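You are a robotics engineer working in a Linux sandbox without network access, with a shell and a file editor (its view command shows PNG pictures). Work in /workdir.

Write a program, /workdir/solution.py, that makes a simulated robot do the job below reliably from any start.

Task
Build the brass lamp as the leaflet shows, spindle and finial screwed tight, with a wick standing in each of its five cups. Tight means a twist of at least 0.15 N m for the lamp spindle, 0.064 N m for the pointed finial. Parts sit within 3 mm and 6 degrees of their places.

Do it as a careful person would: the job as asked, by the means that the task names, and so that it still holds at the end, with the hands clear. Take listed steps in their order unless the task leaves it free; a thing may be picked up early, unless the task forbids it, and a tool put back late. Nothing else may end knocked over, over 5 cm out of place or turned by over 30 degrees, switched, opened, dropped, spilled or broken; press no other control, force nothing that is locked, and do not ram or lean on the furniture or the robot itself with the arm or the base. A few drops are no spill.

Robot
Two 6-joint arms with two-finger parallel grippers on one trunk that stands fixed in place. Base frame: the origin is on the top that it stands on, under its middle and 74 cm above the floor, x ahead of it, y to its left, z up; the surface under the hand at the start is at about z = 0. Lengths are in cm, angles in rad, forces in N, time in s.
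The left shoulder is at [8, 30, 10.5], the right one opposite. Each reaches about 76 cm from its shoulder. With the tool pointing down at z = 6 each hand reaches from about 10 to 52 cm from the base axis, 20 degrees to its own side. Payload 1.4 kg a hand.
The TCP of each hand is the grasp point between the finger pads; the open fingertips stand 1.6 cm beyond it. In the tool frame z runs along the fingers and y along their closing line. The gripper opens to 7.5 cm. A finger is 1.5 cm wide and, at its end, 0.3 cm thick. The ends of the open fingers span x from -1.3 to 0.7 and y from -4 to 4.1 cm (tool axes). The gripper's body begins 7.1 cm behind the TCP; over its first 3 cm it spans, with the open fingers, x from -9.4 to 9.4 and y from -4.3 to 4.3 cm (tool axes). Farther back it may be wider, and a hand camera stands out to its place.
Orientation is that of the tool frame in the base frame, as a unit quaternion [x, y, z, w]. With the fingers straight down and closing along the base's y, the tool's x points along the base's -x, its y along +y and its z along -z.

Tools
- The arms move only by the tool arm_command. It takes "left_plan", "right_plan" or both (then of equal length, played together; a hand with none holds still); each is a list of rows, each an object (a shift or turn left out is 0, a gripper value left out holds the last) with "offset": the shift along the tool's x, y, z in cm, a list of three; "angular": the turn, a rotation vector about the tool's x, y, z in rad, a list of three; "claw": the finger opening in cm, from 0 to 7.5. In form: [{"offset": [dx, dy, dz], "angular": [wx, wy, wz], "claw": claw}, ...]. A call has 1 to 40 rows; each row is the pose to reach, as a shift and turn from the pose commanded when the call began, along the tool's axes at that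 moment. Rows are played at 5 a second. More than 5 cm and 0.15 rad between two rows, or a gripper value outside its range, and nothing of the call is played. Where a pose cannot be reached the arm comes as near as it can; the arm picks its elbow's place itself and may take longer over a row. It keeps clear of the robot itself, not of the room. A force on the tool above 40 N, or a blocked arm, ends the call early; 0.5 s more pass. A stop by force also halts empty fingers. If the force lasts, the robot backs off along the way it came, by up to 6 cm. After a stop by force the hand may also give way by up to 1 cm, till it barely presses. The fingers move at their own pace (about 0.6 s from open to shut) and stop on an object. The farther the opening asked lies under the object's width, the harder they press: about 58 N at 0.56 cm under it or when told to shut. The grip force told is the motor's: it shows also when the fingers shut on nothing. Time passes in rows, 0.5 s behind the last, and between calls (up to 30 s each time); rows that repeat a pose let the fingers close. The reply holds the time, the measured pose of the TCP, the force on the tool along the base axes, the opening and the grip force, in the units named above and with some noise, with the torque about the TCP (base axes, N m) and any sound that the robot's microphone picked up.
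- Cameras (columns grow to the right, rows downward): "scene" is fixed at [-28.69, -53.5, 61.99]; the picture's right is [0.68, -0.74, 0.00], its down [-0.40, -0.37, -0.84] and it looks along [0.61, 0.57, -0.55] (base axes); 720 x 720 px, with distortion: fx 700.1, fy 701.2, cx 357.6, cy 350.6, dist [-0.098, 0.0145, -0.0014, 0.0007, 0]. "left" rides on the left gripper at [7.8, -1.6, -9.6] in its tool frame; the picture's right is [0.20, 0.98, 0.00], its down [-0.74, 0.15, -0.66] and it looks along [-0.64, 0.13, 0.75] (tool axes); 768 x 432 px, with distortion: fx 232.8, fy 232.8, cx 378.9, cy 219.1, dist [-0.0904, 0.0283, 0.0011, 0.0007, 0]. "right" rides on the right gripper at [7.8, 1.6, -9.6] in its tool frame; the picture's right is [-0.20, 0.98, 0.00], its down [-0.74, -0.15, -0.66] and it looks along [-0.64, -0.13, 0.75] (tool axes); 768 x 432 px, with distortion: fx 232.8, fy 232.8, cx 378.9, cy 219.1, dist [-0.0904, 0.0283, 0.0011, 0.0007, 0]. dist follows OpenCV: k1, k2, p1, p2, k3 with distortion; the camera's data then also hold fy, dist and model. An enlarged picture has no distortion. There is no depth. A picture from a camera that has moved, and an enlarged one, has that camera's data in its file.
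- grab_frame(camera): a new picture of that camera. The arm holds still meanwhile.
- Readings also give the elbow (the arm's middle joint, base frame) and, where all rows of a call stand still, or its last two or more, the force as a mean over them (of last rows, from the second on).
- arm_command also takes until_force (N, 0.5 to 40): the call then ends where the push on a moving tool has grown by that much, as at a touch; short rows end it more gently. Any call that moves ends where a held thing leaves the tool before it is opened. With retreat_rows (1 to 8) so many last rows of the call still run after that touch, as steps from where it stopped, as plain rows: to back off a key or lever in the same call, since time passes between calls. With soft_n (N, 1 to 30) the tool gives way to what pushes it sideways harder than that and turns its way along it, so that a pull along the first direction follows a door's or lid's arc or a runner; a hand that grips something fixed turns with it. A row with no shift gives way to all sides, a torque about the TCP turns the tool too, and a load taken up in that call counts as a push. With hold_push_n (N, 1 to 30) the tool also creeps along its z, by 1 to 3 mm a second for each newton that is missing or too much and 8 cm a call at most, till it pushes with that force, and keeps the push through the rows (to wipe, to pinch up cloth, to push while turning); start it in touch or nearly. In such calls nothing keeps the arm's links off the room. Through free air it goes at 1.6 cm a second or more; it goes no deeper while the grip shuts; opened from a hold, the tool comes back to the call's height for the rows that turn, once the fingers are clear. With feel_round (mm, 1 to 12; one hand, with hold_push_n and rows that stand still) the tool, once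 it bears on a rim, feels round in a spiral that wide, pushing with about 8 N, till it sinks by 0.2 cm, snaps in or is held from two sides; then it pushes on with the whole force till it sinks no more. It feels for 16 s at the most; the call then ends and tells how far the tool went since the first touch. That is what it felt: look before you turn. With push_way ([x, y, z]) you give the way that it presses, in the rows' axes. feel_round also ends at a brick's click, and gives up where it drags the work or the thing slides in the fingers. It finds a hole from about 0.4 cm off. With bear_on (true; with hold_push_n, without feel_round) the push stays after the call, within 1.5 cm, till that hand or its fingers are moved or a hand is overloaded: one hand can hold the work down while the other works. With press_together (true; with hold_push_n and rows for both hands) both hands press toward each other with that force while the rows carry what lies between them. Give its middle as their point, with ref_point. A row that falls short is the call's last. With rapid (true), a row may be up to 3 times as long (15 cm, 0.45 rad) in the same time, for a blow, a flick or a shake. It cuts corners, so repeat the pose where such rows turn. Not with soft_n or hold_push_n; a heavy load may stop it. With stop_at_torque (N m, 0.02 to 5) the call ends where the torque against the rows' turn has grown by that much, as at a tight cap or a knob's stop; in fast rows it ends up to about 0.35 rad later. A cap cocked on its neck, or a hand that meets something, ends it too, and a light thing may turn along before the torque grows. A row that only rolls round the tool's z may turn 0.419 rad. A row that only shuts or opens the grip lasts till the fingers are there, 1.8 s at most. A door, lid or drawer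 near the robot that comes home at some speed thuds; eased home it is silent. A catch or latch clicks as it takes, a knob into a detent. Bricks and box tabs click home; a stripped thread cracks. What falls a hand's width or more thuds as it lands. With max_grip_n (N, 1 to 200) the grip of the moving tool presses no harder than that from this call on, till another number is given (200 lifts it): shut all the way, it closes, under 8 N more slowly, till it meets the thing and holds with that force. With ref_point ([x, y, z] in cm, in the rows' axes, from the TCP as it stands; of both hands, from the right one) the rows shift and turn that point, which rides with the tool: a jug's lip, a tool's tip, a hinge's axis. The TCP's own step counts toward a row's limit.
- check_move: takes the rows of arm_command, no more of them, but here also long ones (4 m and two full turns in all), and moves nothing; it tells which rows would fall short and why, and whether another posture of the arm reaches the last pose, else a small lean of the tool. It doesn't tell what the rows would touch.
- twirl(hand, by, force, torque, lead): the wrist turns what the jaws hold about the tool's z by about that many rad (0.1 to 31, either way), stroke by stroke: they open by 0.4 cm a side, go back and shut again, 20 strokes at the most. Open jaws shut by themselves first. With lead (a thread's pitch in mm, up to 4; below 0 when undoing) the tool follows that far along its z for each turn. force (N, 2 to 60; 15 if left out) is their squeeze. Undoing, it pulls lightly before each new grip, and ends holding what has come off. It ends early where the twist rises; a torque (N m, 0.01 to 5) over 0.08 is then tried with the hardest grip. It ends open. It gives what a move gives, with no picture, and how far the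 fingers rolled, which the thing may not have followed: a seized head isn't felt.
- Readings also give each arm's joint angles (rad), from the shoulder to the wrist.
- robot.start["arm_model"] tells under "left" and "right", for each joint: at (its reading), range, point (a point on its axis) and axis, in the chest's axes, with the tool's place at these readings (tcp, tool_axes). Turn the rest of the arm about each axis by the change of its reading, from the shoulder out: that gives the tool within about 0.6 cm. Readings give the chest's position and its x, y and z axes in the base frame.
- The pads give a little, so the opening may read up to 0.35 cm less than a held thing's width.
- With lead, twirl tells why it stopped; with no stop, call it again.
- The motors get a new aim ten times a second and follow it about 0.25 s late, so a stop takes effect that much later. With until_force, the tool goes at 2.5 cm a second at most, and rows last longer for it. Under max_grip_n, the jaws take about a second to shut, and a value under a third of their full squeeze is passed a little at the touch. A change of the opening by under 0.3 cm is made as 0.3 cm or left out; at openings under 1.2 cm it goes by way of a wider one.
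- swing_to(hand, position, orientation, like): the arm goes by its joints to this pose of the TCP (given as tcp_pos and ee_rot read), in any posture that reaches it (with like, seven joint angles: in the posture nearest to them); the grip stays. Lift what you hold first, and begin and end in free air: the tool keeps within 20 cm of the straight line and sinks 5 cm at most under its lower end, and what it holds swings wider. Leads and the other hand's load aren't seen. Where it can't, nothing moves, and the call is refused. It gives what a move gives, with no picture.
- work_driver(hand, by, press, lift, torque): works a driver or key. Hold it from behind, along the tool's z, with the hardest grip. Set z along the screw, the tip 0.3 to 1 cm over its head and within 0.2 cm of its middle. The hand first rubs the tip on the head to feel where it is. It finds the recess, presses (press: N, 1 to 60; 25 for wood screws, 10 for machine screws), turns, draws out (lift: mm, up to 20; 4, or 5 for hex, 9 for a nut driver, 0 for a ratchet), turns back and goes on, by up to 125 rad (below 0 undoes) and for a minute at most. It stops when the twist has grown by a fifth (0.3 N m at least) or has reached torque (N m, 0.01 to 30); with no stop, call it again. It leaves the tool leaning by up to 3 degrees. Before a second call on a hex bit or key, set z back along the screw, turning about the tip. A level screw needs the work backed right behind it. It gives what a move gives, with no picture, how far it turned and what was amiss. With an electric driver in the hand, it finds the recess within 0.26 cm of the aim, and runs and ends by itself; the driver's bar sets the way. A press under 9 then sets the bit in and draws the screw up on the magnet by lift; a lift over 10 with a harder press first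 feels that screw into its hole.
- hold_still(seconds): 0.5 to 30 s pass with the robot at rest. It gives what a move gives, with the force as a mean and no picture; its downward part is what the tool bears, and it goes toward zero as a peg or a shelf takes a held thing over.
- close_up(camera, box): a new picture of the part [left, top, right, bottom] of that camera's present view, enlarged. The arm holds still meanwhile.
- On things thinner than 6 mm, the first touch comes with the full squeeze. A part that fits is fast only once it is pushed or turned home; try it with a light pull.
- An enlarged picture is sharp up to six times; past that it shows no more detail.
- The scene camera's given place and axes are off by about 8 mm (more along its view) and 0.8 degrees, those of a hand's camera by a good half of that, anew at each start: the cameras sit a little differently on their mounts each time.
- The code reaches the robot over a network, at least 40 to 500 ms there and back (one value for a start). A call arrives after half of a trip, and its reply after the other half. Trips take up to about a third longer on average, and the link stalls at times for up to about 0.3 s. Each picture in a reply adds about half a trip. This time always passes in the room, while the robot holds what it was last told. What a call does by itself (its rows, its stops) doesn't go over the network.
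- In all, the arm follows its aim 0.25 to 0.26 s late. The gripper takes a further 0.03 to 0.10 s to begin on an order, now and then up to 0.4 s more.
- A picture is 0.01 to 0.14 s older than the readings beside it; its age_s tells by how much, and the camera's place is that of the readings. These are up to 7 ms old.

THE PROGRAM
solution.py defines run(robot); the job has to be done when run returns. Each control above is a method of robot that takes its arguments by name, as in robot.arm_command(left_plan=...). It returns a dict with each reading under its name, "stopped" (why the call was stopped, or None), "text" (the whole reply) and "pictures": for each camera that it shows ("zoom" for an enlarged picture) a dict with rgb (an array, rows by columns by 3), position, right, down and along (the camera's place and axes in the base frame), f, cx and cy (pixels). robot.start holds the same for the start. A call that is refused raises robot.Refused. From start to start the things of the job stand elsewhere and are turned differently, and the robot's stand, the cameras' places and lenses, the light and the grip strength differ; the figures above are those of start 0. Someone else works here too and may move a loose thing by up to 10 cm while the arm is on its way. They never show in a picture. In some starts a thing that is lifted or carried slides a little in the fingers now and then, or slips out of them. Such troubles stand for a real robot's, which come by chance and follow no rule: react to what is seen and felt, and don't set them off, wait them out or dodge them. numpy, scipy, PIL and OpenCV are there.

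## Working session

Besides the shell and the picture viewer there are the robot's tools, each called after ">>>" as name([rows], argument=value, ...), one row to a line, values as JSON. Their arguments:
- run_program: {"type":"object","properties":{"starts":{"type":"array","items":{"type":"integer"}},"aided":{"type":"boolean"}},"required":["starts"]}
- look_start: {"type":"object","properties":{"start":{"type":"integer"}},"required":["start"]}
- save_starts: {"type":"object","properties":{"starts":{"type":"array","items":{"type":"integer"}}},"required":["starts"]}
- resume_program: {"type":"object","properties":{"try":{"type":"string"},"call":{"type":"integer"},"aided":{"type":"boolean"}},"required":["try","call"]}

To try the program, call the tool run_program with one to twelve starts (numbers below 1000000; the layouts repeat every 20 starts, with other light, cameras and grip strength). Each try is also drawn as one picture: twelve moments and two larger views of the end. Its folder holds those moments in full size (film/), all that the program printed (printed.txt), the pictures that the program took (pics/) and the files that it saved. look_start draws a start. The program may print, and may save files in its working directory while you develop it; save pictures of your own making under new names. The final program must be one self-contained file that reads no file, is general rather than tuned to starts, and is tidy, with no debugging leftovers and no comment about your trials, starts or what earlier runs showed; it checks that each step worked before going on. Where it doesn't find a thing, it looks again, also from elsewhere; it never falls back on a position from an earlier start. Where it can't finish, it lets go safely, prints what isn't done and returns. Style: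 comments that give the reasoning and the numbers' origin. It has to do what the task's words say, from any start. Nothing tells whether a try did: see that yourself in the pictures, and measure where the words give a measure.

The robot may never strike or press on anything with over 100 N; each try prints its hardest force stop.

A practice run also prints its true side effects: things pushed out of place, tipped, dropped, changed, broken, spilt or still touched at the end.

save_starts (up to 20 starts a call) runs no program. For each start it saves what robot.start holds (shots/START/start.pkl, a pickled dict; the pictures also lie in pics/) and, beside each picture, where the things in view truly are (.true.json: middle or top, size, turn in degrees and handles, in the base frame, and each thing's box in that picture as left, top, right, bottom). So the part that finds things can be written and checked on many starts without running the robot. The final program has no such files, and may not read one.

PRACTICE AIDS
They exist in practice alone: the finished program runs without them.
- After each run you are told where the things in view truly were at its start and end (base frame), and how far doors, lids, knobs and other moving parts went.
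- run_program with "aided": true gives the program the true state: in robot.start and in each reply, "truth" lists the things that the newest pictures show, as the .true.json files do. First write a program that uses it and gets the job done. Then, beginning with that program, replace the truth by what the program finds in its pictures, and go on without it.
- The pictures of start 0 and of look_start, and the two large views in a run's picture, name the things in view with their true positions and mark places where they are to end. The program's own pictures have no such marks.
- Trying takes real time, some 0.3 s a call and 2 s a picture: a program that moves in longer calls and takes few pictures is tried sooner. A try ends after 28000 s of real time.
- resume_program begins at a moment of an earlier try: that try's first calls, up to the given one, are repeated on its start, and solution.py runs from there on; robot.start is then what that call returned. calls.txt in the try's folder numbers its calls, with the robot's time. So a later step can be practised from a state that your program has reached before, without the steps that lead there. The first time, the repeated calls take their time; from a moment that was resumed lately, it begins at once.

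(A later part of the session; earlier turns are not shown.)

```bash
cd /workdir; cat src/20_arm.py src/25_room.py src/30_motion.py
```

```text
# --------------------------------------------------------------------------- the arms
JOINTS = [0, 1, 3, 4, 5, 6]  # the third of the seven listed joints has no range
DOWN = np.diag([-1.0, 1.0, -1.0])  # the tool pointing down, fingers closing along the base's y


def tool_axes(heading, tilt):
    """The tool leaning out of the vertical by tilt toward heading, its closing line level."""
    return rot([0, 0, heading]) @ rot([0, -tilt, 0]) @ DOWN


def heading_of(T):
    return float(np.arctan2(-T[0, 1], T[1, 1]))


def tilt_of(T):
    return float(np.arctan2(-T[2, 0], -T[2, 2]))


def wrap(angle):
    return (angle + np.pi) % (2 * np.pi) - np.pi


def nearest_rotation(matrix):
    u, _, vt = np.linalg.svd(np.asarray(matrix, float))
    return u @ vt


def camera_frame(picture):
    return frame(picture["position"], nearest_rotation(np.c_[picture["right"], picture["down"], picture["along"]]))


class Arm:
    """One arm's kinematics. 'Told' poses are those of the readings and commands. The true pose
    differs by fixed errors of the joints, of the base and of the camera's mount (self.errors, found
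    from pictures at the start), and by a little sag of each joint under the arm's weight."""

    # Expected size of the errors: joint offsets (the waist's is part of the base's), the camera's
    # shift and turn on its mount, the base's shift and turn, and the share by which the sag differs.
    SPREAD = np.r_[1e-4, [0.04] * 5, [0.35] * 3, [0.007] * 3, [1.0] * 3, [0.02] * 3, 0.5]
    WEIGHTS = np.array([1.4, 1.0, 0.45, 0.4, 0.6]) * 0.098  # links, in N m per cm of lever
    SAG = np.radians([0.0, 0.045, 0.1, 0.3, 1.2, 0.3])  # per N m; fitted to camera poses

    def __init__(self, side, start):
        model = start["arm_model"][side]
        chest = np.array(start["chest position"], float)
        self.side = side
        self.sign = 1.0 if side == "left" else -1.0
        self.at = np.array(model["at"])[JOINTS]
        self.range = np.array(model["range"])[JOINTS]
        self.range[4] += (0.15, -0.15)  # at the ends of this joint's range the wrist is singular
        self.range[2, 1] = 2.68  # with the elbow folded farther the wrist can meet the shoulder
        self.points = np.array(model["point"])[JOINTS] + chest
        axes = np.array(model["axis"])[JOINTS]
        self.axes = axes / np.linalg.norm(axes, axis=1)[:, None]
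        self.home = frame(np.array(model["tcp"]) + chest, nearest_rotation(np.array(model["tool_axes"]).T))
        self.told_mount = inverse(self.home) @ camera_frame(start["pictures"][side])
        self.errors = np.zeros(len(self.SPREAD))
        self.base = np.r_[self.points[0, :2], 0.0]
        self.take(start)
        self.aim = self.home.copy()  # the told pose last commanded
        self.meant = self.at.copy()  # the joint angles that this command was to give
        self.bias = np.zeros(6)  # how far commands lead the joints, to make up for a load

    def take(self, reply):
        side = self.side
        self.told = frame(reply[side + "_tcp_pos"], Rotation.from_quat(reply[side + "_ee_rot"]).as_matrix())
        coarse = np.array(reply[side + "_joint angles"])[JOINTS]  # the pose is told more finely than these
        fine = self.solve(self.told, coarse)
        self.q = coarse if fine is None else fine
        self.gap = reply[side + "_finger_gap"]
        self.force = np.array(reply.get(side + "_mean force", reply[side + "_force"]))
        self.torque = np.array(reply[side + "_wrist_torque"])

    def chain(self, q):
        """The tool's pose, and each joint's axis and a point on it."""
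        R, t, axes, points = np.eye(3), np.zeros(3), [], []
        for axis, point, angle in zip(self.axes, self.points, q - self.at):
            axes.append(R @ axis)
            points.append(R @ point + t)
            step = rot(axis * angle)
            t, R = t + R @ (point - step @ point), R @ step
        return frame(t, R) @ self.home, np.array(axes), np.array(points)

    def solve(self, T, q=None):
        """Joint angles of a told pose, with no regard to their ranges; None if out of reach."""
        if q is None:
            out = T[:3, 3] - 15 * T[:3, 2] - self.base
            q = np.array([np.arctan2(out[1], max(out[0], 3.0)) * self.axes[0, 2], 0.0, 1.7, 0.9, np.pi / 2, 0.0])
        for _ in range(40):
            now, axes, points = self.chain(q)
            error = np.r_[T[:3, 3] - now[:3, 3], 20 * cv2.Rodrigues(T[:3, :3] @ now[:3, :3].T)[0].ravel()]
            if norm(error) < 2e-3:
                return q
            J = np.c_[np.cross(axes, now[:3, 3] - points), 20 * axes].T
            step = np.linalg.solve(J.T @ J + 0.05 * np.eye(6), J.T @ error)
            q = q + step * min(1.0, 0.5 / np.abs(step).max())
        return None

    def sag(self, q):
        T, axes, p = self.chain(q)
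        middles = np.array([(p[1] + p[2]) / 2, (p[2] + p[3]) / 2, p[4], p[5], apply(T, [-4, 0, -10])])
        moments = [self.WEIGHTS[j - 1:] @ (middles[j - 1:] - p[j]) for j in range(1, 6)]
        return self.SAG * np.r_[0, np.sum(axes[1:] * np.cross(moments, -UP), 1)]

    def footing(self, errors):
        return shifted(turned(np.eye(4), errors[15:18], self.base), errors[12:15])

    def true_pose(self, q, errors=None, sag=None):
        errors = self.errors if errors is None else errors
        sag = self.sag(q) if sag is None else sag
        return self.footing(errors) @ self.chain(q + errors[:6] + sag * (1 + errors[18]))[0]

    def joints_for(self, T, near=None):
        """The told joint angles that put the tool truly at T; None if out of reach."""
        q = self.solve(inverse(self.footing(self.errors)) @ T, near)
        return None if q is None else q - self.errors[:6] - self.sag(q) * (1 + self.errors[18])

    def spare(self, q):
        """The least distance of joint angles to the ends of their ranges. The elbow is straight at 0.3,
        and near there its turning hardly moves the hand, so that distance counts for little."""
        return -1.0 if q is None else min((q - self.range[:, 0]).min(), (self.range[:, 1] - q).min(), (q[2] - 0.3) / 8)

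    def mount(self, errors=None):
        return self.told_mount @ nudge((self.errors if errors is None else errors)[6:12])

    @property
    def pose(self):
        return self.true_pose(self.q)

    @property
    def goal(self):
        return self.true_pose(self.meant)

    def bearing(self, point):
        return float(np.arctan2(point[1] - self.base[1], point[0] - self.base[0]))
# --------------------------------------------------------------------------- keeping clear
SPARE = 0.05  # rad that a joint keeps from its end, so that corrections have room
LEVERS = np.array([45.0, 45.0, 40.0, 28.0, 20.0, 12.0])  # cm that the hand moves for a rad of each joint


def hand_balls(arm, gap):
    """Balls (x, y, z, radius) in tool axes that cover the fingers, the body and the camera."""
    balls = []
    for z in (1.55, 0.9, 0.2, -0.5, -1.2, -2.0, -3.0, -4.0, -5.0, -6.0, -7.0):
        x0, x1, inner, outer = (np.interp(-z, -FINGER[:, 0], FINGER[:, k]) for k in range(1, 5))
        for w in np.linspace(0, 1, int((x1 - x0) / 1.1) + 2):
            for y in (inner, outer * w + min(outer, inner + 0.8) * (1 - w)):
                balls += [(x0 + w * (x1 - x0), side * (gap / 2 + y), z, 0.0) for side in (-1, 1)]
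    half = max(4.3, gap / 2 + 3.5)
    balls += [(x, y, -7.4, 1.0) for x in np.linspace(-8.4, -0.3, 8) for y in np.linspace(1 - half, half - 1, 9)]
    balls += [(-4.4, 0, -11.5, 4.2), (-4.4, 0, -15.0, 3.6)]
    lens = arm.told_mount[:3, 3] - 1.2 * arm.told_mount[:3, 2]
    balls += [(*lens, 2.1), (9.0, lens[1], -7.5, 0.5)] + [(x, lens[1], -11.0, 1.2) for x in (1.0, 3.0, 5.0)]
    return np.array(balls)


def link_balls(arm, q):
    """Balls along the upper arm (the first five, from the shoulder on), the forearm and the wrist."""
    p = arm.chain(q + arm.errors[:6])[2] + arm.errors[12:15]
    w = np.linspace(0, 1, 5)[:, None]
    return np.c_[np.vstack([p[1] + w * (p[2] - p[1]), p[2] + w * (p[3] - p[2]), p[4]]), [5.2] + [4.0] * 10]


def arm_solids(arm):
    """Rough solids round an arm's base, upper arm and forearm."""
    p, cube = link_balls(arm, arm.q)[[0, 4, 9], :3], 3.0 * np.array(list(itertools.product((-1, 1), repeat=3)))
    return lathe([(4.5, 0), (4.5, 13)], 12, arm.base) + [np.vstack([a + cube, b + cube]) for a, b in zip(p, p[1:])]


def moved_balls(T, balls):
    return np.c_[apply(T, balls[:, :3]), balls[:, 3]]


def ball_gap(a, b):
    return float((cdist(a[:, :3], b[:, :3]) - a[:, 3:] - b[:, 3]).min())


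class Space:
    """The room as one arm has to reckon with it: upright cylinders round the solids of things, the
    trays, the table, the leaflet (posed at the middle of its lower edge, 42 cm wide and leaning back
    by 20 degrees) and the other arm."""

    def __init__(self, arm, other, low, tall, trays, leaflet, gap, load=None):
        self.arm, self.trays, self.leaflet, self.floor = arm, trays, leaflet, 0.0
        self.hand = hand_balls(arm, gap)
        if load is not None:
            self.hand = np.vstack([self.hand, np.c_[load[::3], np.zeros(len(load[::3]))]])
        self.other = np.vstack([link_balls(other, other.q), moved_balls(other.pose, hand_balls(other, other.gap)[::2])])
        # The arms' bases, and the trunk's post between them.
        columns = [(*a.base[:2], 4.5, 0.0, 13.0) for a in (arm, other)] + [(0.0, 0.0, 7.0, 0.0, 20.0)]
        for thing in low + tall:
            for solid in thing.shape.solids:
                p = apply(thing.pose, solid)
                middle = (p.min(0) + p.max(0))[:2] / 2
                columns.append((*middle, np.linalg.norm(p[:, :2] - middle, axis=1).max(), p[:, 2].min(), p[:, 2].max()))
        self.columns = np.array(columns)
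        self.tall = np.arange(len(columns), 0, -1) <= sum(len(thing.shape.solids) for thing in tall)

    def widened(self, berth, floor=0.0):
        """The same room with the tall things thicker by berth, and with the table raised to floor."""
        space = copy.copy(self)
        space.columns = self.columns + np.outer(self.tall, [0, 0, berth, -min(berth, 0.7), min(berth, 0.7)])
        space.floor = floor
        return space

    def clearance(self, T, q):
        """The least distance from the arm, with its tool at T, to anything."""
        hand, links = moved_balls(T, self.hand), link_balls(self.arm, q)
        balls = np.vstack([hand, links[5:]])
        z, c = balls[:, 2], self.columns
        beside = cdist(balls[:, :2], c[:, :2]) - c[:, 2]
        over = np.maximum(c[:, 3] - z[:, None], z[:, None] - c[:, 4])
        away = np.where((beside > 0) & (over > 0), np.hypot(beside, over), np.maximum(beside, over)).min(1)
        local = apply(inverse(self.leaflet), balls[:, :3])
        away = np.minimum(np.minimum(away, z - self.floor), np.maximum(0.34 * z - 0.94 * local[:, 0], np.abs(local[:, 1]) - 21.0) - 0.5)
        for tray in self.trays:
            local = apply(inverse(tray.pose), balls[:, :3])
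            outside = (np.abs(local[:, :2]) - TRAY_HALF).max(1)
            away = np.minimum(away, np.hypot(np.maximum(outside, 0), z - TRAY_FLOOR))
            away = np.minimum(away, np.hypot(np.maximum(np.abs(outside + 0.4) - 0.4, 0), np.maximum(z - TRAY_RIM, 0)))
        return min(float((away - balls[:, 3]).min()), ball_gap(balls, self.other) - 2.0, ball_gap(hand, links[:5]))

    def least(self, poses, hopeless=-np.inf):
        """The least clearance over tool poses, or the first under hopeless; -1 if the arm cannot take one of them."""
        least, near = np.inf, None
        for T in poses:
            near = self.arm.joints_for(T, near)
            if self.arm.spare(near) < SPARE:
                return -1.0
            least = min(least, self.clearance(T, near))
            if least < hopeless:
                break
        return least

    def routes(self, start, goal, chance, margin=2.0):
        """Free ways between two sets of joint angles, the plainest first. Going by the joints keeps
        them within their ranges, which a straight line of the tool does not."""
        arm = self.arm
        ends = [arm.true_pose(q) for q in (start, goal)]
        tight = [min(0.8 * self.clearance(T, q), self.clearance(T, q) - 0.1) for T, q in zip(ends, (start, goal))]

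        def length(*way):
            return np.linalg.norm(np.diff(way, axis=0) * LEVERS, axis=1).sum()

        def clear(q):
            """Near an end that is itself close to something, less than the margin has to do."""
            T = arm.true_pose(q, sag=0.0)
            return self.clearance(T, q) >= min([margin] + [t + 0.2 * norm(T[:3, 3] - E[:3, 3]) - 0.3 for t, E in zip(tight, ends)])

        def steps(a, b):
            return list(np.linspace(a, b, int(np.abs((b - a) * LEVERS).sum() / 1.5) + 3)[1:])

        def free(a, b):
            along = steps(a, b)
            return all(clear(q) for first in range(7) for q in along[first::7])

        def over(E, spread):
            """A posture somewhere above a pose, turned toward the arm's own direction."""
            p = E[:3, 3] + spread * np.r_[chance.normal(0, 5, 2), chance.uniform(2, 22)]
            heading = heading_of(E) + chance.uniform(0, 1) * min(spread, 1) * wrap(arm.bearing(p) - heading_of(E))
            q = arm.joints_for(frame(np.minimum(p, [99, 99, 34]), tool_axes(heading, tilt_of(E) + chance.normal(0, 0.15 * spread))))
            return None if q is None else np.clip(q, arm.range[:, 0] + 2 * SPARE, arm.range[:, 1] - 2 * SPARE)

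        def shortened(way):
            if len(way) < 3:
                return way
            return way[:1] + shortened(way[next((k for k in range(len(way) - 1, 1, -1) if free(way[0], way[k])), 1):])

        if free(start, goal):
            yield [start, goal]
        firsts, lasts = ([q for q in (over(E, chance.uniform(0.3, 1)) for _ in range(16)) if q is not None] for E in ends)
        firsts, lasts = [q for q in firsts if free(start, q)], [q for q in lasts if free(q, goal)]
        ways = [([start, a, goal], (a, goal)) for a in firsts] + [([start, b, goal], (start, b)) for b in lasts]
        ways += [([start, a, b, goal], (a, b)) for a in firsts for b in lasts]
        for way, untested in sorted(ways, key=lambda way: length(*way[0]))[:60]:
            if free(*untested):
                yield way
        # Last, two trees of free ways grow from the ends toward random postures till they meet.
        trees = [[start]] + [[start, a] for a in firsts], [[goal]] + [[goal, b] for b in lasts]
        for turn in range(300):
            aim, tips = over(ends[turn % 2], chance.uniform(0.2, 2.5)), []
            for tree in () if aim is None else trees[::1 if turn % 4 < 2 else -1]:
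                way = min(tree, key=lambda way: length(way[-1], aim))
                reached = list(itertools.takewhile(clear, steps(way[-1], aim)))
                if len(reached) < 3:
                    break
                met, aim = norm(reached[-1] - aim) < 1e-9, reached[-1]
                tree.append(way + [aim])
                tips.append(tree[-1])
                if met and len(tips) == 2:
                    out, back = tips if tips[0][0] is start else tips[::-1]
                    yield shortened(out + back[-2::-1])
# --------------------------------------------------------------------------- moving and looking
TURN_SPEED = 0.55  # rad/s; a row may turn by 0.15 rad, and STICK takes up the rest
STICK = np.array([1.0, 1.5, 1.5, 7.5, 8.5, 10.0]) / 1000  # rad by which friction keeps each joint behind its command


class Trouble(Exception):
    """A step did not work."""


class Stopped(Trouble):
    """A move ended before its goal."""


class LampGone(Stopped):
    """The lamp is not where it was, so no move that was planned is safe."""


def between(A, B, w):
    """The pose a share w of the way from A to B: a straight line, turning evenly about the vertical."""
    turn = wrap(heading_of(B) - heading_of(A))
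    rest = rotvec(rot([0, 0, -turn]) @ B[:3, :3] @ A[:3, :3].T)
    return frame(A[:3, 3] + w * (B[:3, 3] - A[:3, 3]), rot([0, 0, w * turn]) @ rot(w * rest) @ A[:3, :3])


def paced(poses, speed):
    """For each row (5 a second) along the given poses, easing in and out: its leg and its share of that."""
    legs = [max(norm(B[:3, 3] - A[:3, 3]) / speed, norm(rotvec(B[:3, :3] @ A[:3, :3].T)) / TURN_SPEED, 1e-6)
            for A, B in zip(poses, poses[1:])]
    ends = np.r_[0, np.cumsum(legs)]
    count = int(np.ceil(ends[-1] * 5)) + (2 if ends[-1] > 0.4 else 0)
    pace = np.minimum(np.minimum(np.arange(1, count + 1), np.arange(count, 0, -1)) / 3, 1)
    for t in np.cumsum(pace) / pace.sum() * ends[-1]:
        k = min(np.searchsorted(ends, t) - 1, len(legs) - 1)
        yield k, (t - ends[k]) / legs[k]


def spaced(poses, speed):
    return [between(poses[k], poses[k + 1], w) for k, w in paced(poses, speed)]


def line(a, b):
    """Points from a to b, 3 mm apart at most."""
    return list(np.linspace(a, b, int(norm(b - a) / 0.3) + 2)[1:])


class Body:
    """The robot's calls, in true poses."""

    def __init__(self, robot):
        self.robot = robot
        self.left, self.right = Arm("left", robot.start), Arm("right", robot.start)

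    def call(self, name, **arguments):
        try:
            reply = getattr(self.robot, name)(**arguments)
        except self.robot.Refused as refusal:
            raise Trouble("the robot refuses %s: %s" % (name, refusal)) from refusal
        if "left_tcp_pos" in reply:
            self.left.take(reply)
            self.right.take(reply)
        return reply

    @staticmethod
    def attempt(step, *arguments):
        """Does a step that the job can go on without. Tells whether it worked."""
        try:
            step(*arguments)
        except LampGone:
            raise
        except Trouble:
            return False
        return True

    def other(self, arm):
        return self.right if arm is self.left else self.left

    @staticmethod
    def rows(start, told):
        rows, last = [], np.zeros(3)
        for T in told:
            step = inverse(start) @ T
            turn = rotvec(step[:3, :3])
            if norm(turn - last) > 4.0:  # past half a turn the vector has jumped to the other way round
                turn *= 1 - 2 * np.pi / max(norm(turn), 1e-9)
            rows.append({"offset": step[:3, 3].tolist(), "angular": turn.tolist()})
            last = turn
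        return rows

    def in_reach(self, arm, postures):
        """Asks the robot whether it can go through these joint angles; it knows its own bulk best."""
        picks = np.unique(np.linspace(0, len(postures) - 1, 40).round().astype(int))
        rows = self.rows(arm.aim, [arm.chain(postures[k])[0] for k in picks])
        return "fall short" not in self.call("check_move", **{arm.side + "_plan": rows})["text"]

    def postures(self, arm, poses, q=None):
        found, q = [], arm.q if q is None else q
        for T in poses:
            q = arm.joints_for(T, q)
            if arm.spare(q) < 0:
                raise Trouble("the %s arm cannot reach %s" % (arm.side, T[:3, 3].round(1)))
            found.append(q)
        return found

    def play(self, arm, postures, **options):
        """Runs through joint angles, a row each. Each joint's command leads it by what friction takes.
        Once the joints are there that lead is dropped, so that they have no cause to creep on."""
        way, last, commands = np.zeros(6), arm.meant, []
        for q in postures:
            way, last = np.clip(way + (q - last) / 0.002, -1, 1), q
            commands.append(q + arm.bias + way * STICK)
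        commands = np.clip(commands + commands[-1:] * 2 + [last + arm.bias], arm.range[:, 0] + 0.01, arm.range[:, 1] - 0.01)
        told = [arm.chain(q)[0] for q in commands]
        while told:
            rows = list(itertools.takewhile(lambda row: norm(row["angular"]) < 2.8, self.rows(arm.aim, told[:40])))
            reply = self.call("arm_command", **{arm.side + "_plan": rows}, **options)
            short = "out of reach" in reply["text"] and norm(arm.told[:3, 3] - told[len(rows) - 1][:3, 3]) > 2.0
            if reply["stopped"] or short:
                arm.aim, arm.meant, arm.bias = arm.told.copy(), arm.q, np.zeros(6)
                raise Stopped(reply["stopped"] or "the %s arm fell short" % arm.side)
            arm.aim, told = told[len(rows) - 1], told[len(rows):]
        arm.meant = last

    def move(self, arm, *poses, speed=10.0, **options):
        """Straight lines of the tool."""
        self.play(arm, self.postures(arm, spaced([arm.goal] + list(poses), speed)), **options)

    def withdraw(self, arm, *shifts):
        """Shifts the hand along a line of points, as far as its joints go."""
        postures, q = [], arm.q
        for T in spaced([arm.goal] + [shifted(arm.goal, shift) for shift in shifts], 5.0):
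            q = arm.joints_for(T, q)
            if arm.spare(q) < 0.01:
                break
            postures.append(q)
        if postures:
            self.play(arm, postures)

    def follow(self, arm, way):
        """Straight lines of the joints. False, with nothing moved, if the robot is in its own way."""
        fine = np.vstack([np.linspace(a, b, 12, endpoint=False) for a, b in zip(way, way[1:])] + [way[-1]])
        postures = [fine[k] + w * (fine[k + 1] - fine[k]) for k, w in paced([arm.chain(q)[0] for q in fine], 20.0)]
        if not self.in_reach(arm, postures):
            return False
        self.play(arm, postures)
        return True

    def correct(self, arm, target, **options):
        """Goes to a pose, making up for what the joints have fallen short so far. For free air only."""
        arm.bias, arm.meant = np.clip(arm.bias + arm.meant - arm.q, -0.08, 0.08), arm.q
        self.move(arm, target, speed=4.0, **options)

    def steer(self, arm, point, places, make_up=0.0):
        """Takes a point that rides with the tool through places nearby, a row each, by the three big joints
        alone: they repeat to half a millimetre, whereas the wrist's friction is worth two or three.
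        make_up: the share of the present miss that is taken to last, and is added to the commands."""
        T, axes, pivots = arm.chain(arm.meant)
        rates, now = np.cross(axes[:3], apply(T, point) - pivots[:3]).T, apply(arm.goal, point)

        def turns(shift):
            return np.r_[np.linalg.solve(rates, shift), 0, 0, 0]
        arm.bias = arm.bias + make_up * turns(now - apply(arm.pose, point))
        self.play(arm, [arm.meant + turns(place - now) for place in places])

    def trim(self, arm, point, place, within=0.08):
        """Steers a point to a place through free air. Each move lands half a millimetre off by chance,
        so the second miss is trusted less than the first."""
        for make_up in (0.8, 0.5):
            if norm(apply(arm.pose, point) - place) > within:
                self.steer(arm, point, line(apply(arm.goal, point), place), make_up)

    def jaws(self, arm, opening, force=None):
        options = {} if force is None else {"max_grip_n": force}
        return self.call("arm_command", **{arm.side + "_plan": [{"claw": float(opening)}] * 2}, **options)

    def look(self, arm, points=None, margin=0.5):
        """A picture of a hand's camera: the whole, or enlarged round points with a margin in cm."""
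        if points is None:
            picture = self.call("grab_frame", camera=arm.side)["pictures"][arm.side]
        else:
            wide = View(self.robot.start["pictures"][arm.side], arm.pose @ arm.mount())
            uv = np.clip(wide.project(points), 0, wide.size)
            pad = margin * wide.f[0] / norm(np.mean(points, 0) - wide.pose[:3, 3])
            # A sixth of the picture is the smallest box that still gains detail.
            half = wide.size / 2 * np.clip(((np.ptp(uv, axis=0) + 2 * pad) / wide.size).max(), 1 / 6, 0.95)
            middle = np.clip((uv.min(0) + uv.max(0)) / 2, half, wide.size - half)
            box = [int(v) for v in np.r_[middle - half, middle + half]]
            picture = self.call("close_up", camera=arm.side, box=box)["pictures"]["zoom"]
        return self.view(arm, picture)

    def view(self, arm, picture):
        view, other = View(picture, arm.pose @ arm.mount()), self.other(arm)
        view.arm, view.q, view.gap, view.tool = arm, arm.q, arm.gap, arm.pose
        view.enlarged = picture["f"] > 1.02 * self.robot.start["pictures"][arm.side]["f"]
        rest = Shape([apply(other.pose, s) for s in gripper(other.gap, 0.12).solids] + arm_solids(arm) + arm_solids(other), DARK)
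        view.blinds = [(gripper(arm.gap), inverse(arm.mount())), (rest, inverse(view.pose))]
        return view
```

```bash
cd /workdir; cat src/40_bench.py src/60_work.py
```

```text
# --------------------------------------------------------------------------- what stands where, and ways round it
def box_points(place, radius, low, high):
    return np.array([[x, y, z] for x in (-radius, radius) for y in (-radius, radius) for z in (low, high)]) + place


def flat(heading):
    return np.array([np.cos(heading), np.sin(heading), 0.0])


class Bench(Body):
    """Keeps what is known of the room, and takes the arms through it."""

    def __init__(self, robot):
        super().__init__(robot)
        self.trays, self.loose, self.built = [], [], []  # built: what is on the lamp, posed in the foot's frame
        self.foot, self.leaflet, self.worker = None, None, None
        self.astray = False  # the lamp has been moved, and is not found again yet
        self.berth = 0.0  # cm that ways and viewpoints keep off the lamp, beyond their usual margin
        self.looks_left = 90  # looks round the table, enough to go over all of it twice
        self.chance = np.random.default_rng(0)
        self.whim = 0.0  # rad by which the favoured heading is changed, so that a second go differs from the first
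        for arm in (self.left, self.right):
            arm.held = None  # a Thing posed in the tool's frame
            arm.watching = False
            arm.skew = np.zeros(3)  # by how much the other arm's measure of the room last differed from this one's
            arm.rest = frame(arm.base + [20, 8 * arm.sign, 18], tool_axes(-0.6 * arm.sign, 0.45))  # it sees the lamp from there

    def lamp(self):
        return [Thing(FOOT, self.foot), Thing(rod(self.seat()), self.foot)] + [Thing(t.shape, self.foot @ t.pose) for t in self.built]

    def seat(self):
        """The height at which the next part comes to rest on the lamp."""
        return FOOT.height + sum(t.shape.rise for t in self.built if t.shape is not WICK)

    def space(self, arm, gap=None, without=None, loaded=True):
        foot, *tall = self.lamp()
        load = arm.held.points if loaded and arm.held else None
        return Space(arm, self.other(arm), [t for t in self.loose if t is not without] + [foot], tall,
                     self.trays, self.leaflet, arm.gap if gap is None else gap, load)

    def free_air(self, arm):
        """The room for ways and viewpoints. With their margins they stay over the tallest loose part,
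        wherever it may have been put. Things are moved by 10 cm at the most."""
        return self.space(arm).widened(10.0 if self.astray else self.berth, 2.8)

    def lamp_gone(self):
        self.astray = True
        return LampGone("the lamp is not where it was")

    def check_lamp(self):
        """Makes sure that the lamp has not been moved, with the camera that sees more of it."""
        lamp = self.lamp()
        brass = [t for t in lamp if t.shape.tint is not None and t.shape is not WICK]
        things = self.loose + lamp + [Thing(a.held.shape, a.pose @ a.held.pose) for a in (self.left, self.right) if a.held]

        def among_things(view):
            view.blinds += [(t.shape, inverse(view.pose) @ t.pose) for t in things]
            return view

        def shown(arm):
            view = among_things(self.view(arm, self.robot.start["pictures"][arm.side]))
            return sum(len(outline(t.shape, inverse(view.pose) @ t.pose, view, 60)[0]) for t in brass)
        counts = {} if self.astray else {arm: shown(arm) for arm in (self.left, self.right)}
        arms = sorted((arm for arm in counts if counts[arm] >= 25), key=counts.get, reverse=True)
        for arm in arms:
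            view = among_things(self.look(arm))
            for reaches, enough in (((6, 4, 3), 0.3), ((12, 8, 6, 4, 3), 0.45)):  # a wider search finds more by chance
                fit = Fit([(view, t.shape) for t in brass], lambda x: [inverse(view.pose) @ shifted(t.pose, x) for t in brass],
                          np.zeros(3), [0.5] * 3, reaches, count=60)
                self.note("there", arm.side, counts[arm], fit.share, fit.x)
                if fit.share > enough and norm(fit.x) < 1.5:
                    return
        if arms:
            raise self.lamp_gone()

    def travel(self, arm, goal, first_call=True):
        """Takes a hand to a pose by a free way. If there is none, an idle other arm makes room."""
        end, other = self.postures(arm, [goal], arm.joints_for(goal))[0], self.other(arm)
        arm.watching = False
        self.check_lamp()
        for way in itertools.islice(self.free_air(arm).routes(arm.meant, end, self.chance), 10):
            if self.follow(arm, way):
                return
        if first_call and not other.held and norm(other.goal[:3, 3] - other.rest[:3, 3]) > 0.5:
            self.travel(other, other.rest, False)
            return self.travel(arm, goal, False)
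        raise Trouble("the %s arm finds no way to %s" % (arm.side, goal[:3, 3].round(1)))

    def park(self, arm):
        if norm(arm.goal[:3, 3] - arm.rest[:3, 3]) > 0.5:
            self.travel(arm, arm.rest)

    def stand_back(self):
        """Parks both arms while the lamp is astray. A hand that is near it first goes up, by a turn of
        the shoulder alone: nothing can have been put over it."""
        for arm in (self.left, self.right):
            space, q = self.free_air(arm), arm.meant.copy()
            while space.clearance(arm.true_pose(q), q) < 2.0 and arm.true_pose(q)[2, 3] < 32 and q[1] > arm.range[1, 0] + 0.2:
                q[1] -= 0.05
            if q[1] != arm.meant[1]:
                self.follow(arm, [arm.meant, q])
        for arm in (self.left, self.right):
            self.park(arm)

    def viewpoints(self, arm, points, distances, heights, wish, keep_from=None, tilts=(0.35, 1.2)):
        """Free poses, best first by wish(pose), from which the camera sees the points past
        its own fingers. keep_from: balls that the arm is to leave room for."""
        chance, middle, mount, space = self.chance, points.mean(0), arm.mount(), self.free_air(arm)
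        lens = View(self.robot.start["pictures"][arm.side], None)
        blinds = [hull(flatten(apply(inverse(mount), solid)))[1:] for solid in gripper(arm.gap, 0.3).solids]
        found = []
        for _ in range(1500):
            way = arm.bearing(middle) + chance.uniform(-1.4, 1.4)
            eye = middle * [1, 1, 0] - chance.uniform(*distances) * flat(way) + chance.uniform(*heights) * UP
            axes = tool_axes(way + chance.uniform(-0.9, 0.9), chance.uniform(*tilts))
            T = frame(eye - axes @ mount[:3, 3], axes)
            seen = apply(inverse(T @ mount), points)
            xy = flatten(seen)
            if seen[:, 2].min() > 5 and np.abs(xy).max() < 1.4 and lens.holds(lens.pixels(xy), 12).all() \
                    and all((xy @ a.T - b).max(1).min() > 0 for a, b in blinds):
                found.append((wish(T), T))
        for _, T in sorted(found, key=lambda pair: -pair[0]):
            q = arm.joints_for(T)
            # Nothing is known of the table far out to the arm's side, and the other side is the other arm's.
            if arm.spare(q) < 2 * SPARE or space.clearance(T, q) < 2.5 or arm.sign * arm.bearing(T[:3, 3]) > 1.1 or arm.sign * T[1, 3] < -8:
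                continue
            if keep_from is None or ball_gap(np.vstack([moved_balls(T, space.hand), link_balls(arm, q)]), keep_from) > 5.0:
                yield T

    def go_to_first(self, arm, poses):
        for T, _ in zip(poses, range(8)):
            try:
                return self.travel(arm, T)
            except Stopped:
                raise
            except Trouble:
                continue
        raise Trouble("the %s arm finds no place to look from" % arm.side)
# --------------------------------------------------------------------------- taking and putting down
def pinch_pose(point, lowest, heading, tilt):
    """The tool's pose that has a point between the pads, raised if need be to keep the fingertips over lowest."""
    axes = tool_axes(heading, tilt)
    T = frame(point - axes @ PAD, axes)
    return shifted(T, max(lowest - apply(T, FINGERTIP)[:, 2].min(), 0.0) * UP)


def grip_pose(kind, place, heading, tilt):
    """The tool's pose for a part that stands at a place."""
    return pinch_pose(place, place[2] + kind.tip, heading, tilt)


def taking(thing, heading, tilt):
    """The tool's pose for a part that stands or has fallen over."""
    if thing.upright:
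        return grip_pose(thing.shape, thing.place, heading, tilt)
    return pinch_pose(apply(thing.pose, thing.shape.waist * UP), thing.points[:, 2].min() + 0.2, heading, tilt)


def width_of(thing):
    return thing.shape.width if thing.upright else 2 * thing.shape.radius


def carrying(hold, place, heading, slant=0.0):
    """The tool's pose that has a part, posed at hold in the tool's frame, at a place: upright, or leaning by slant."""
    axis = hold[:3, 2]
    axes = tool_axes(heading, np.arctan2(-axis[0], -axis[2]))
    axes = rot(np.cross(axes @ axis, UP)) @ axes @ rot([0, -slant, 0])
    return frame(place - axes @ hold[:3, 3], axes)


def slid(held, x):
    """A held thing's pose, shifted by x[:3], turned by x[3:6] about the pads and by x[6] about its own axis."""
    return shifted(turned(held.pose, x[3:6], PAD), x[:3]) @ frame(R=rot(x[6] * UP))


HOVER = 5.0  # over the tallest loose part, the spindle
# The fingertips have to go near the floor, so a way down is tested from a little higher on.
WAY_DOWN = (0.6, HOVER, 2.0, 3.5)
BERTH = 0.7  # cm more for the lamp on a way down: at its height are the hand's body and camera, which stray farther
BUMP = 18.0  # N that end a way down; the joints' friction alone can show as 15
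CLEAR = 0.45  # share of an outline with an edge by it that counts as seen; chance gives up to 0.35
TILTS = np.radians(np.arange(-30, 47, 4))  # at the table the hand's body sets one limit, its camera the other


class Gone(Trouble):
    """A thing is not where it was."""

    def __init__(self, thing, how="is not where it should be"):
        super().__init__("the %s %s" % (thing.shape.name, how))
        self.thing = thing


class Hands(Survey):
    def own_space(self, arm, gap, without=None, loaded=False):
        """The room without the other arm, which gives way when the time comes."""
        space = self.space(arm, gap, without, loaded)
        space.other = space.other[:1]
        return space

    def stance(self, arm, kind, hold, place, enough=0.5, slants=(0.0,)):
        """The heading nearest the arm's own direction, and the first of the slants, at which it can bring
        a held part down over a place; None if there is none. If it can, the hand's camera looks past the lamp's top."""
        space = self.own_space(arm, kind.width + 1.0)
        top = [t for t in self.lamp() if t.shape in (SPINDLE, FINIAL) and kind is WICK]

        def hidden(turn):
            eye = (carrying(hold, place, arm.bearing(place) + turn) @ arm.mount())[:3, 3]
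            return any(t.shape.hides(eye - t.place, (place + kind.centre - t.place)[None], 0.6)[0] for t in top)
        for slant, turn in itertools.product(slants, sorted(np.arange(-1.5, 1.51, 0.15), key=lambda turn: (hidden(turn), abs(turn - self.whim)))):
            if space.least([carrying(hold, place + z * UP, arm.bearing(place) + turn, slant) for z in (0.6, 2.0, 4.0)]) > enough:
                return arm.bearing(place) + turn, slant
        return None

    def tilts_for(self, arm, kind, goal):
        """The tilts of the hand at which it can bring a part that it took upright to goal. The part may
        swing a little in the fingers, so the tilts next to them have to do as well."""
        tilts = np.radians(np.arange(14, 51, 4))
        good = [self.stance(arm, kind, inverse(grip_pose(kind, np.zeros(3), 0.0, tilt)), goal) is not None for tilt in tilts]
        return [tilts[k] for k in range(1, len(tilts) - 1) if all(good[k - 1:k + 2])]

    def grasps(self, arm, thing, tilts, opening, worth):
        """Poses to take a thing from, the best first by their room and by worth(pose)."""
        space, axis, found = self.own_space(arm, opening, thing).widened(BERTH), thing.pose[:3, 2], []
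        if abs(axis[2]) > 0.95:
            headings = arm.bearing(thing.place) + np.radians(np.arange(-132, 133, 12))
        else:  # the fingers have to close across its axis
            headings = np.arctan2(axis[1], axis[0]) + np.array([0, np.pi])
        for heading, tilt in itertools.product(headings, tilts):
            G = taking(thing, heading, tilt)
            room = space.least([shifted(G, z * UP) for z in WAY_DOWN], 0.55)
            if room > 0.55:
                found.append((3 * min(room, 0.85) - 0.3 * abs(wrap(heading - arm.bearing(thing.place) - self.whim)) + worth(G), G))
        return [G for _, G in sorted(found, key=lambda pair: -pair[0])]

    def look_at(self, arm, thing, points, margin):
        view = self.look(arm, points[::4], margin).trusting()
        view.blinds += [(t.shape, inverse(view.pose) @ t.pose) for t in self.loose + self.lamp() if t is not thing]
        return view

    def check_round(self, arm):
        """Makes sure that the loose things near the hand still stand where they did."""
        view = self.look(arm)
        self.refresh([view])
        for thing in self.loose:
            if norm(thing.place - view.pose[:3, 3]) < 25:
                fit = Fit([(view, thing.shape)], lambda x: [inverse(view.pose) @ shifted(thing.pose, x)], np.zeros(3), [0.3, 0.3, 0.15], (6, 4, 3), count=60)
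                self.note("near", thing.shape.name, fit.points[0], fit.support[0])
                if fit.points[0] >= 25 and fit.support[0] < 0.2:
                    raise Gone(thing)

    def check_place(self, arm, thing):
        """Measures a loose thing afresh from where the hand is."""
        view = self.look_at(arm, thing, thing.points, 0.8)
        before = inverse(view.pose) @ thing.pose
        start = (view.pose @ best_shift(view, thing.shape, before, 0.5 / norm(before[:3, 3]))[0])[:3, 3] - thing.place

        def pose(x):
            return shifted(turned(thing.pose, x[3] * UP, apply(thing.pose, thing.shape.centre)), x[:3])
        fit = Fit([(view, thing.shape)], lambda x: [inverse(view.pose) @ pose(x)], np.zeros(4), [0.3, 0.3, 0.1, 0.1], NARROW[1:], x=np.r_[start, 0])
        self.note("place", thing.shape.name, fit.x, fit.support, fit.points)
        if fit.share < CLEAR:
            raise Gone(thing)
        thing.pose = pose(fit.x)

    def check_hold(self, arm):
        """Measures how the part lies between the fingers, which leave it free to slide along the pads
        and to swing about the closing line, and little else. Tells by how much that has changed."""
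        held = arm.held
        if self.lost(arm):
            raise Trouble("the %s is not between the fingers" % held.shape.name)
        view = self.look_at(arm, held, apply(arm.pose, held.points), 0.9)
        starts = [(NARROW, 0, 0, 0), (WIDE, 0, 0, 0)] + [(WIDE, *start) for start in ((0.4, 0.4, 0), (0, 0, 0.25), (0, 0, -0.25), (-0.4, 0.4, 0), (0.4, -0.4, 0), (0.8, 0.8, 0))]
        fit = best_fit(Fit([(view, held.shape)], lambda x: [inverse(arm.mount()) @ slid(held, x)], np.zeros(7),
                           [0.3, 0.1, 0.3, 0.025, 0.1, 0.025, 0.1], reaches, x=[across, 0, along, 0, swing, 0, 0])
                       for reaches, across, along, swing in starts)
        self.note("hold", held.shape.name, fit.x, fit.support, fit.points, arm.gap)
        self.drawn([(view, held.shape)], [inverse(arm.mount()) @ slid(held, fit.x)])
        if fit.share < CLEAR:
            if len(outline(held.shape, inverse(arm.mount()) @ held.pose, view)[0]) < 35:
                return 0.0  # the lamp hides it from this camera
            raise Trouble("the %s does not lie in the fingers as it should" % held.shape.name)
        held.pose = slid(held, fit.x)
        return norm(fit.x[:3]) + 2 * abs(fit.x[4])

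    @staticmethod
    def lost(arm):
        return arm.gap < 0.5 * arm.held.shape.width

    def hover(self, arm, poses):
        """Goes over the first of the poses that there is a way to."""
        for T in itertools.islice(poses, 6):
            try:
                self.travel(arm, shifted(T, HOVER * UP))
            except Stopped:
                raise
            except Trouble:
                continue
            if self.in_reach(arm, self.postures(arm, spaced([arm.goal, T], 10.0))):
                self.check_lamp()
                return T
        raise Trouble("the %s arm finds no way down" % arm.side)

    def pick(self, arm, thing, grasps, opening):
        kind = thing.shape
        self.jaws(arm, opening, 200)
        G = self.hover(arm, grasps)
        heading, tilt = heading_of(G), tilt_of(G)
        self.note("grasp", kind.name, np.degrees([heading, tilt]))
        self.check_round(arm)
        for height, guard in ((1.2, {"until_force": BUMP}), (0.15, {})):
            self.check_place(arm, thing)
            G = taking(thing, heading, tilt)
            self.correct(arm, shifted(G, height * UP), **guard)
        self.trim(arm, PAD, apply(G, PAD), 0.1)
        # The closing fingers centre the part and set its axis square to their closing line.
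        hold = inverse(arm.pose) @ thing.pose
        hold = turned(hold, np.cross(hold[:3, 2], hold[:3, 2] * [1, 0, 1]), PAD)
        hold[1, 3] = 0.0
        self.jaws(arm, 0.0, kind.squeeze)
        self.loose.remove(thing)
        arm.held = Thing(kind, hold)
        self.move(arm, shifted(G, HOVER * UP), speed=6.0)
        self.check_hold(arm)

    def let_go(self, arm, wider=1.6):
        self.jaws(arm, min(max(arm.gap, arm.held.shape.width) + wider, 7.5))
        arm.held, arm.bias = None, np.zeros(6)

    def retreat(self, arm):
        """Takes a hand some way off whatever it is near: back, up, or both, as there is the most room."""
        space, start, back = self.space(arm), arm.goal, -flat(heading_of(arm.goal))

        def room(way):
            return sum(min(space.least([shifted(start, shift)]), 2.0) for shift in (way[0], (way[0] + way[1]) / 2, way[1]))
        self.withdraw(arm, *max([(1.2 * UP, 1.5 * UP + 4.5 * back), (2.0 * UP, 4.5 * UP), (2.0 * UP, 4.0 * UP + 3.0 * back),
                                 (2.0 * back, 4.5 * back + UP)], key=room))

    def open_spots(self, arm, kind, near):
        """Level places with room round them for a part, the best first."""
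        def room(xy):
            return min([norm(xy - t.middle[:2]) - t.shape.bound for t in self.loose] + [norm(xy - self.foot[:2, 3]) - 9.0]
                       + [abs(off_tray(tray, xy) + 0.4) + 1.0 for tray in self.trays]  # a rim is low
                       + [(self.leaflet[:2, 3] - xy) @ self.leaflet[:2, 0] - 5.0, xy[0] - 10.0, 48.0 - abs(xy[1])]) - kind.bound
        grid = [arm.base[:2] + r * flat(a)[:2] for r in np.arange(20, 42, 1.2) for a in np.arange(-1.3, 1.31, 0.04)]
        spots = []
        for xy in sorted((xy for xy in grid if room(xy) > 0.5), key=lambda xy: 0.06 * norm(xy - near[:2]) - min(room(xy), 3.5)):
            if all(norm(xy - better) > 3.0 for better in spots):
                spots.append(xy)
        return [self.floor_at(xy) for xy in spots]

    def set_down(self, arm, near):
        """Sets the held part on an open spot, as near to upright as the hand can turn it."""
        held, space = arm.held, self.own_space(arm, arm.gap + 1.0).widened(BERTH)
        spots = self.open_spots(arm, held.shape, near)[:30]

        def poses():
            for tilt in sorted(TILTS, key=lambda tilt: lean(frame(R=tool_axes(0.0, tilt)) @ held.pose)):
                for turn, spot in itertools.product((0.0, 0.5, -0.5), spots):
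                    T = held.shape.resting(spot + 0.15 * UP, tool_axes(arm.bearing(spot) + turn, tilt) @ held.pose[:3, :3]) @ inverse(held.pose)
                    T = shifted(T, max(spot[2] + 0.2 - apply(T, FINGERTIP)[:, 2].min(), 0.0) * UP)
                    if space.least([shifted(T, z * UP) for z in WAY_DOWN], 0.55) > 0.55:
                        yield T
                        break
        T = self.hover(arm, poses())
        self.note("DOWN", held.shape.name, T[:3, 3], np.degrees(tilt_of(T)), lean(T @ held.pose))
        if self.lost(arm):
            raise Trouble("the %s is not between the fingers" % held.shape.name)
        self.correct(arm, shifted(T, 0.8 * UP), until_force=BUMP)
        self.correct(arm, T)
        self.let_go(arm, 1.2)
        self.withdraw(arm, HOVER * UP)
        self.search(T[:3, 3])

    def rearrange(self, thing, near, neighbours=2):
        """Moves a part that has fallen over or is hemmed in to an open spot, turning it toward upright
        on the way. If the fingers cannot get at it, a neighbour is moved instead."""
        def worth(G):
            hold = inverse(G) @ thing.pose
            return -0.1 * min(lean(frame(R=tool_axes(0.0, tilt)) @ hold) for tilt in TILTS[2:])
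        opening = width_of(thing) + 1.0
        for arm in self.arms_for(thing.place) if opening < 7.5 else ():
            grasps = self.grasps(arm, thing, TILTS, opening, worth)
            if grasps:
                self.note("REARRANGE", thing.shape.name, thing.middle, lean(thing.pose))
                self.pick(arm, thing, grasps, opening)
                return self.set_down(arm, near)
        others = [t for t in self.loose if t is not thing and norm(t.middle - thing.middle) < 12]
        if not neighbours or not others:
            raise Gone(thing, "cannot be taken")  # a fresh look may show it otherwise
        other = min(others, key=lambda t: norm(t.middle - thing.middle) - t.shape.bound)
        return self.rearrange(other, 3 * other.place - 2 * thing.place, neighbours - 1)
```

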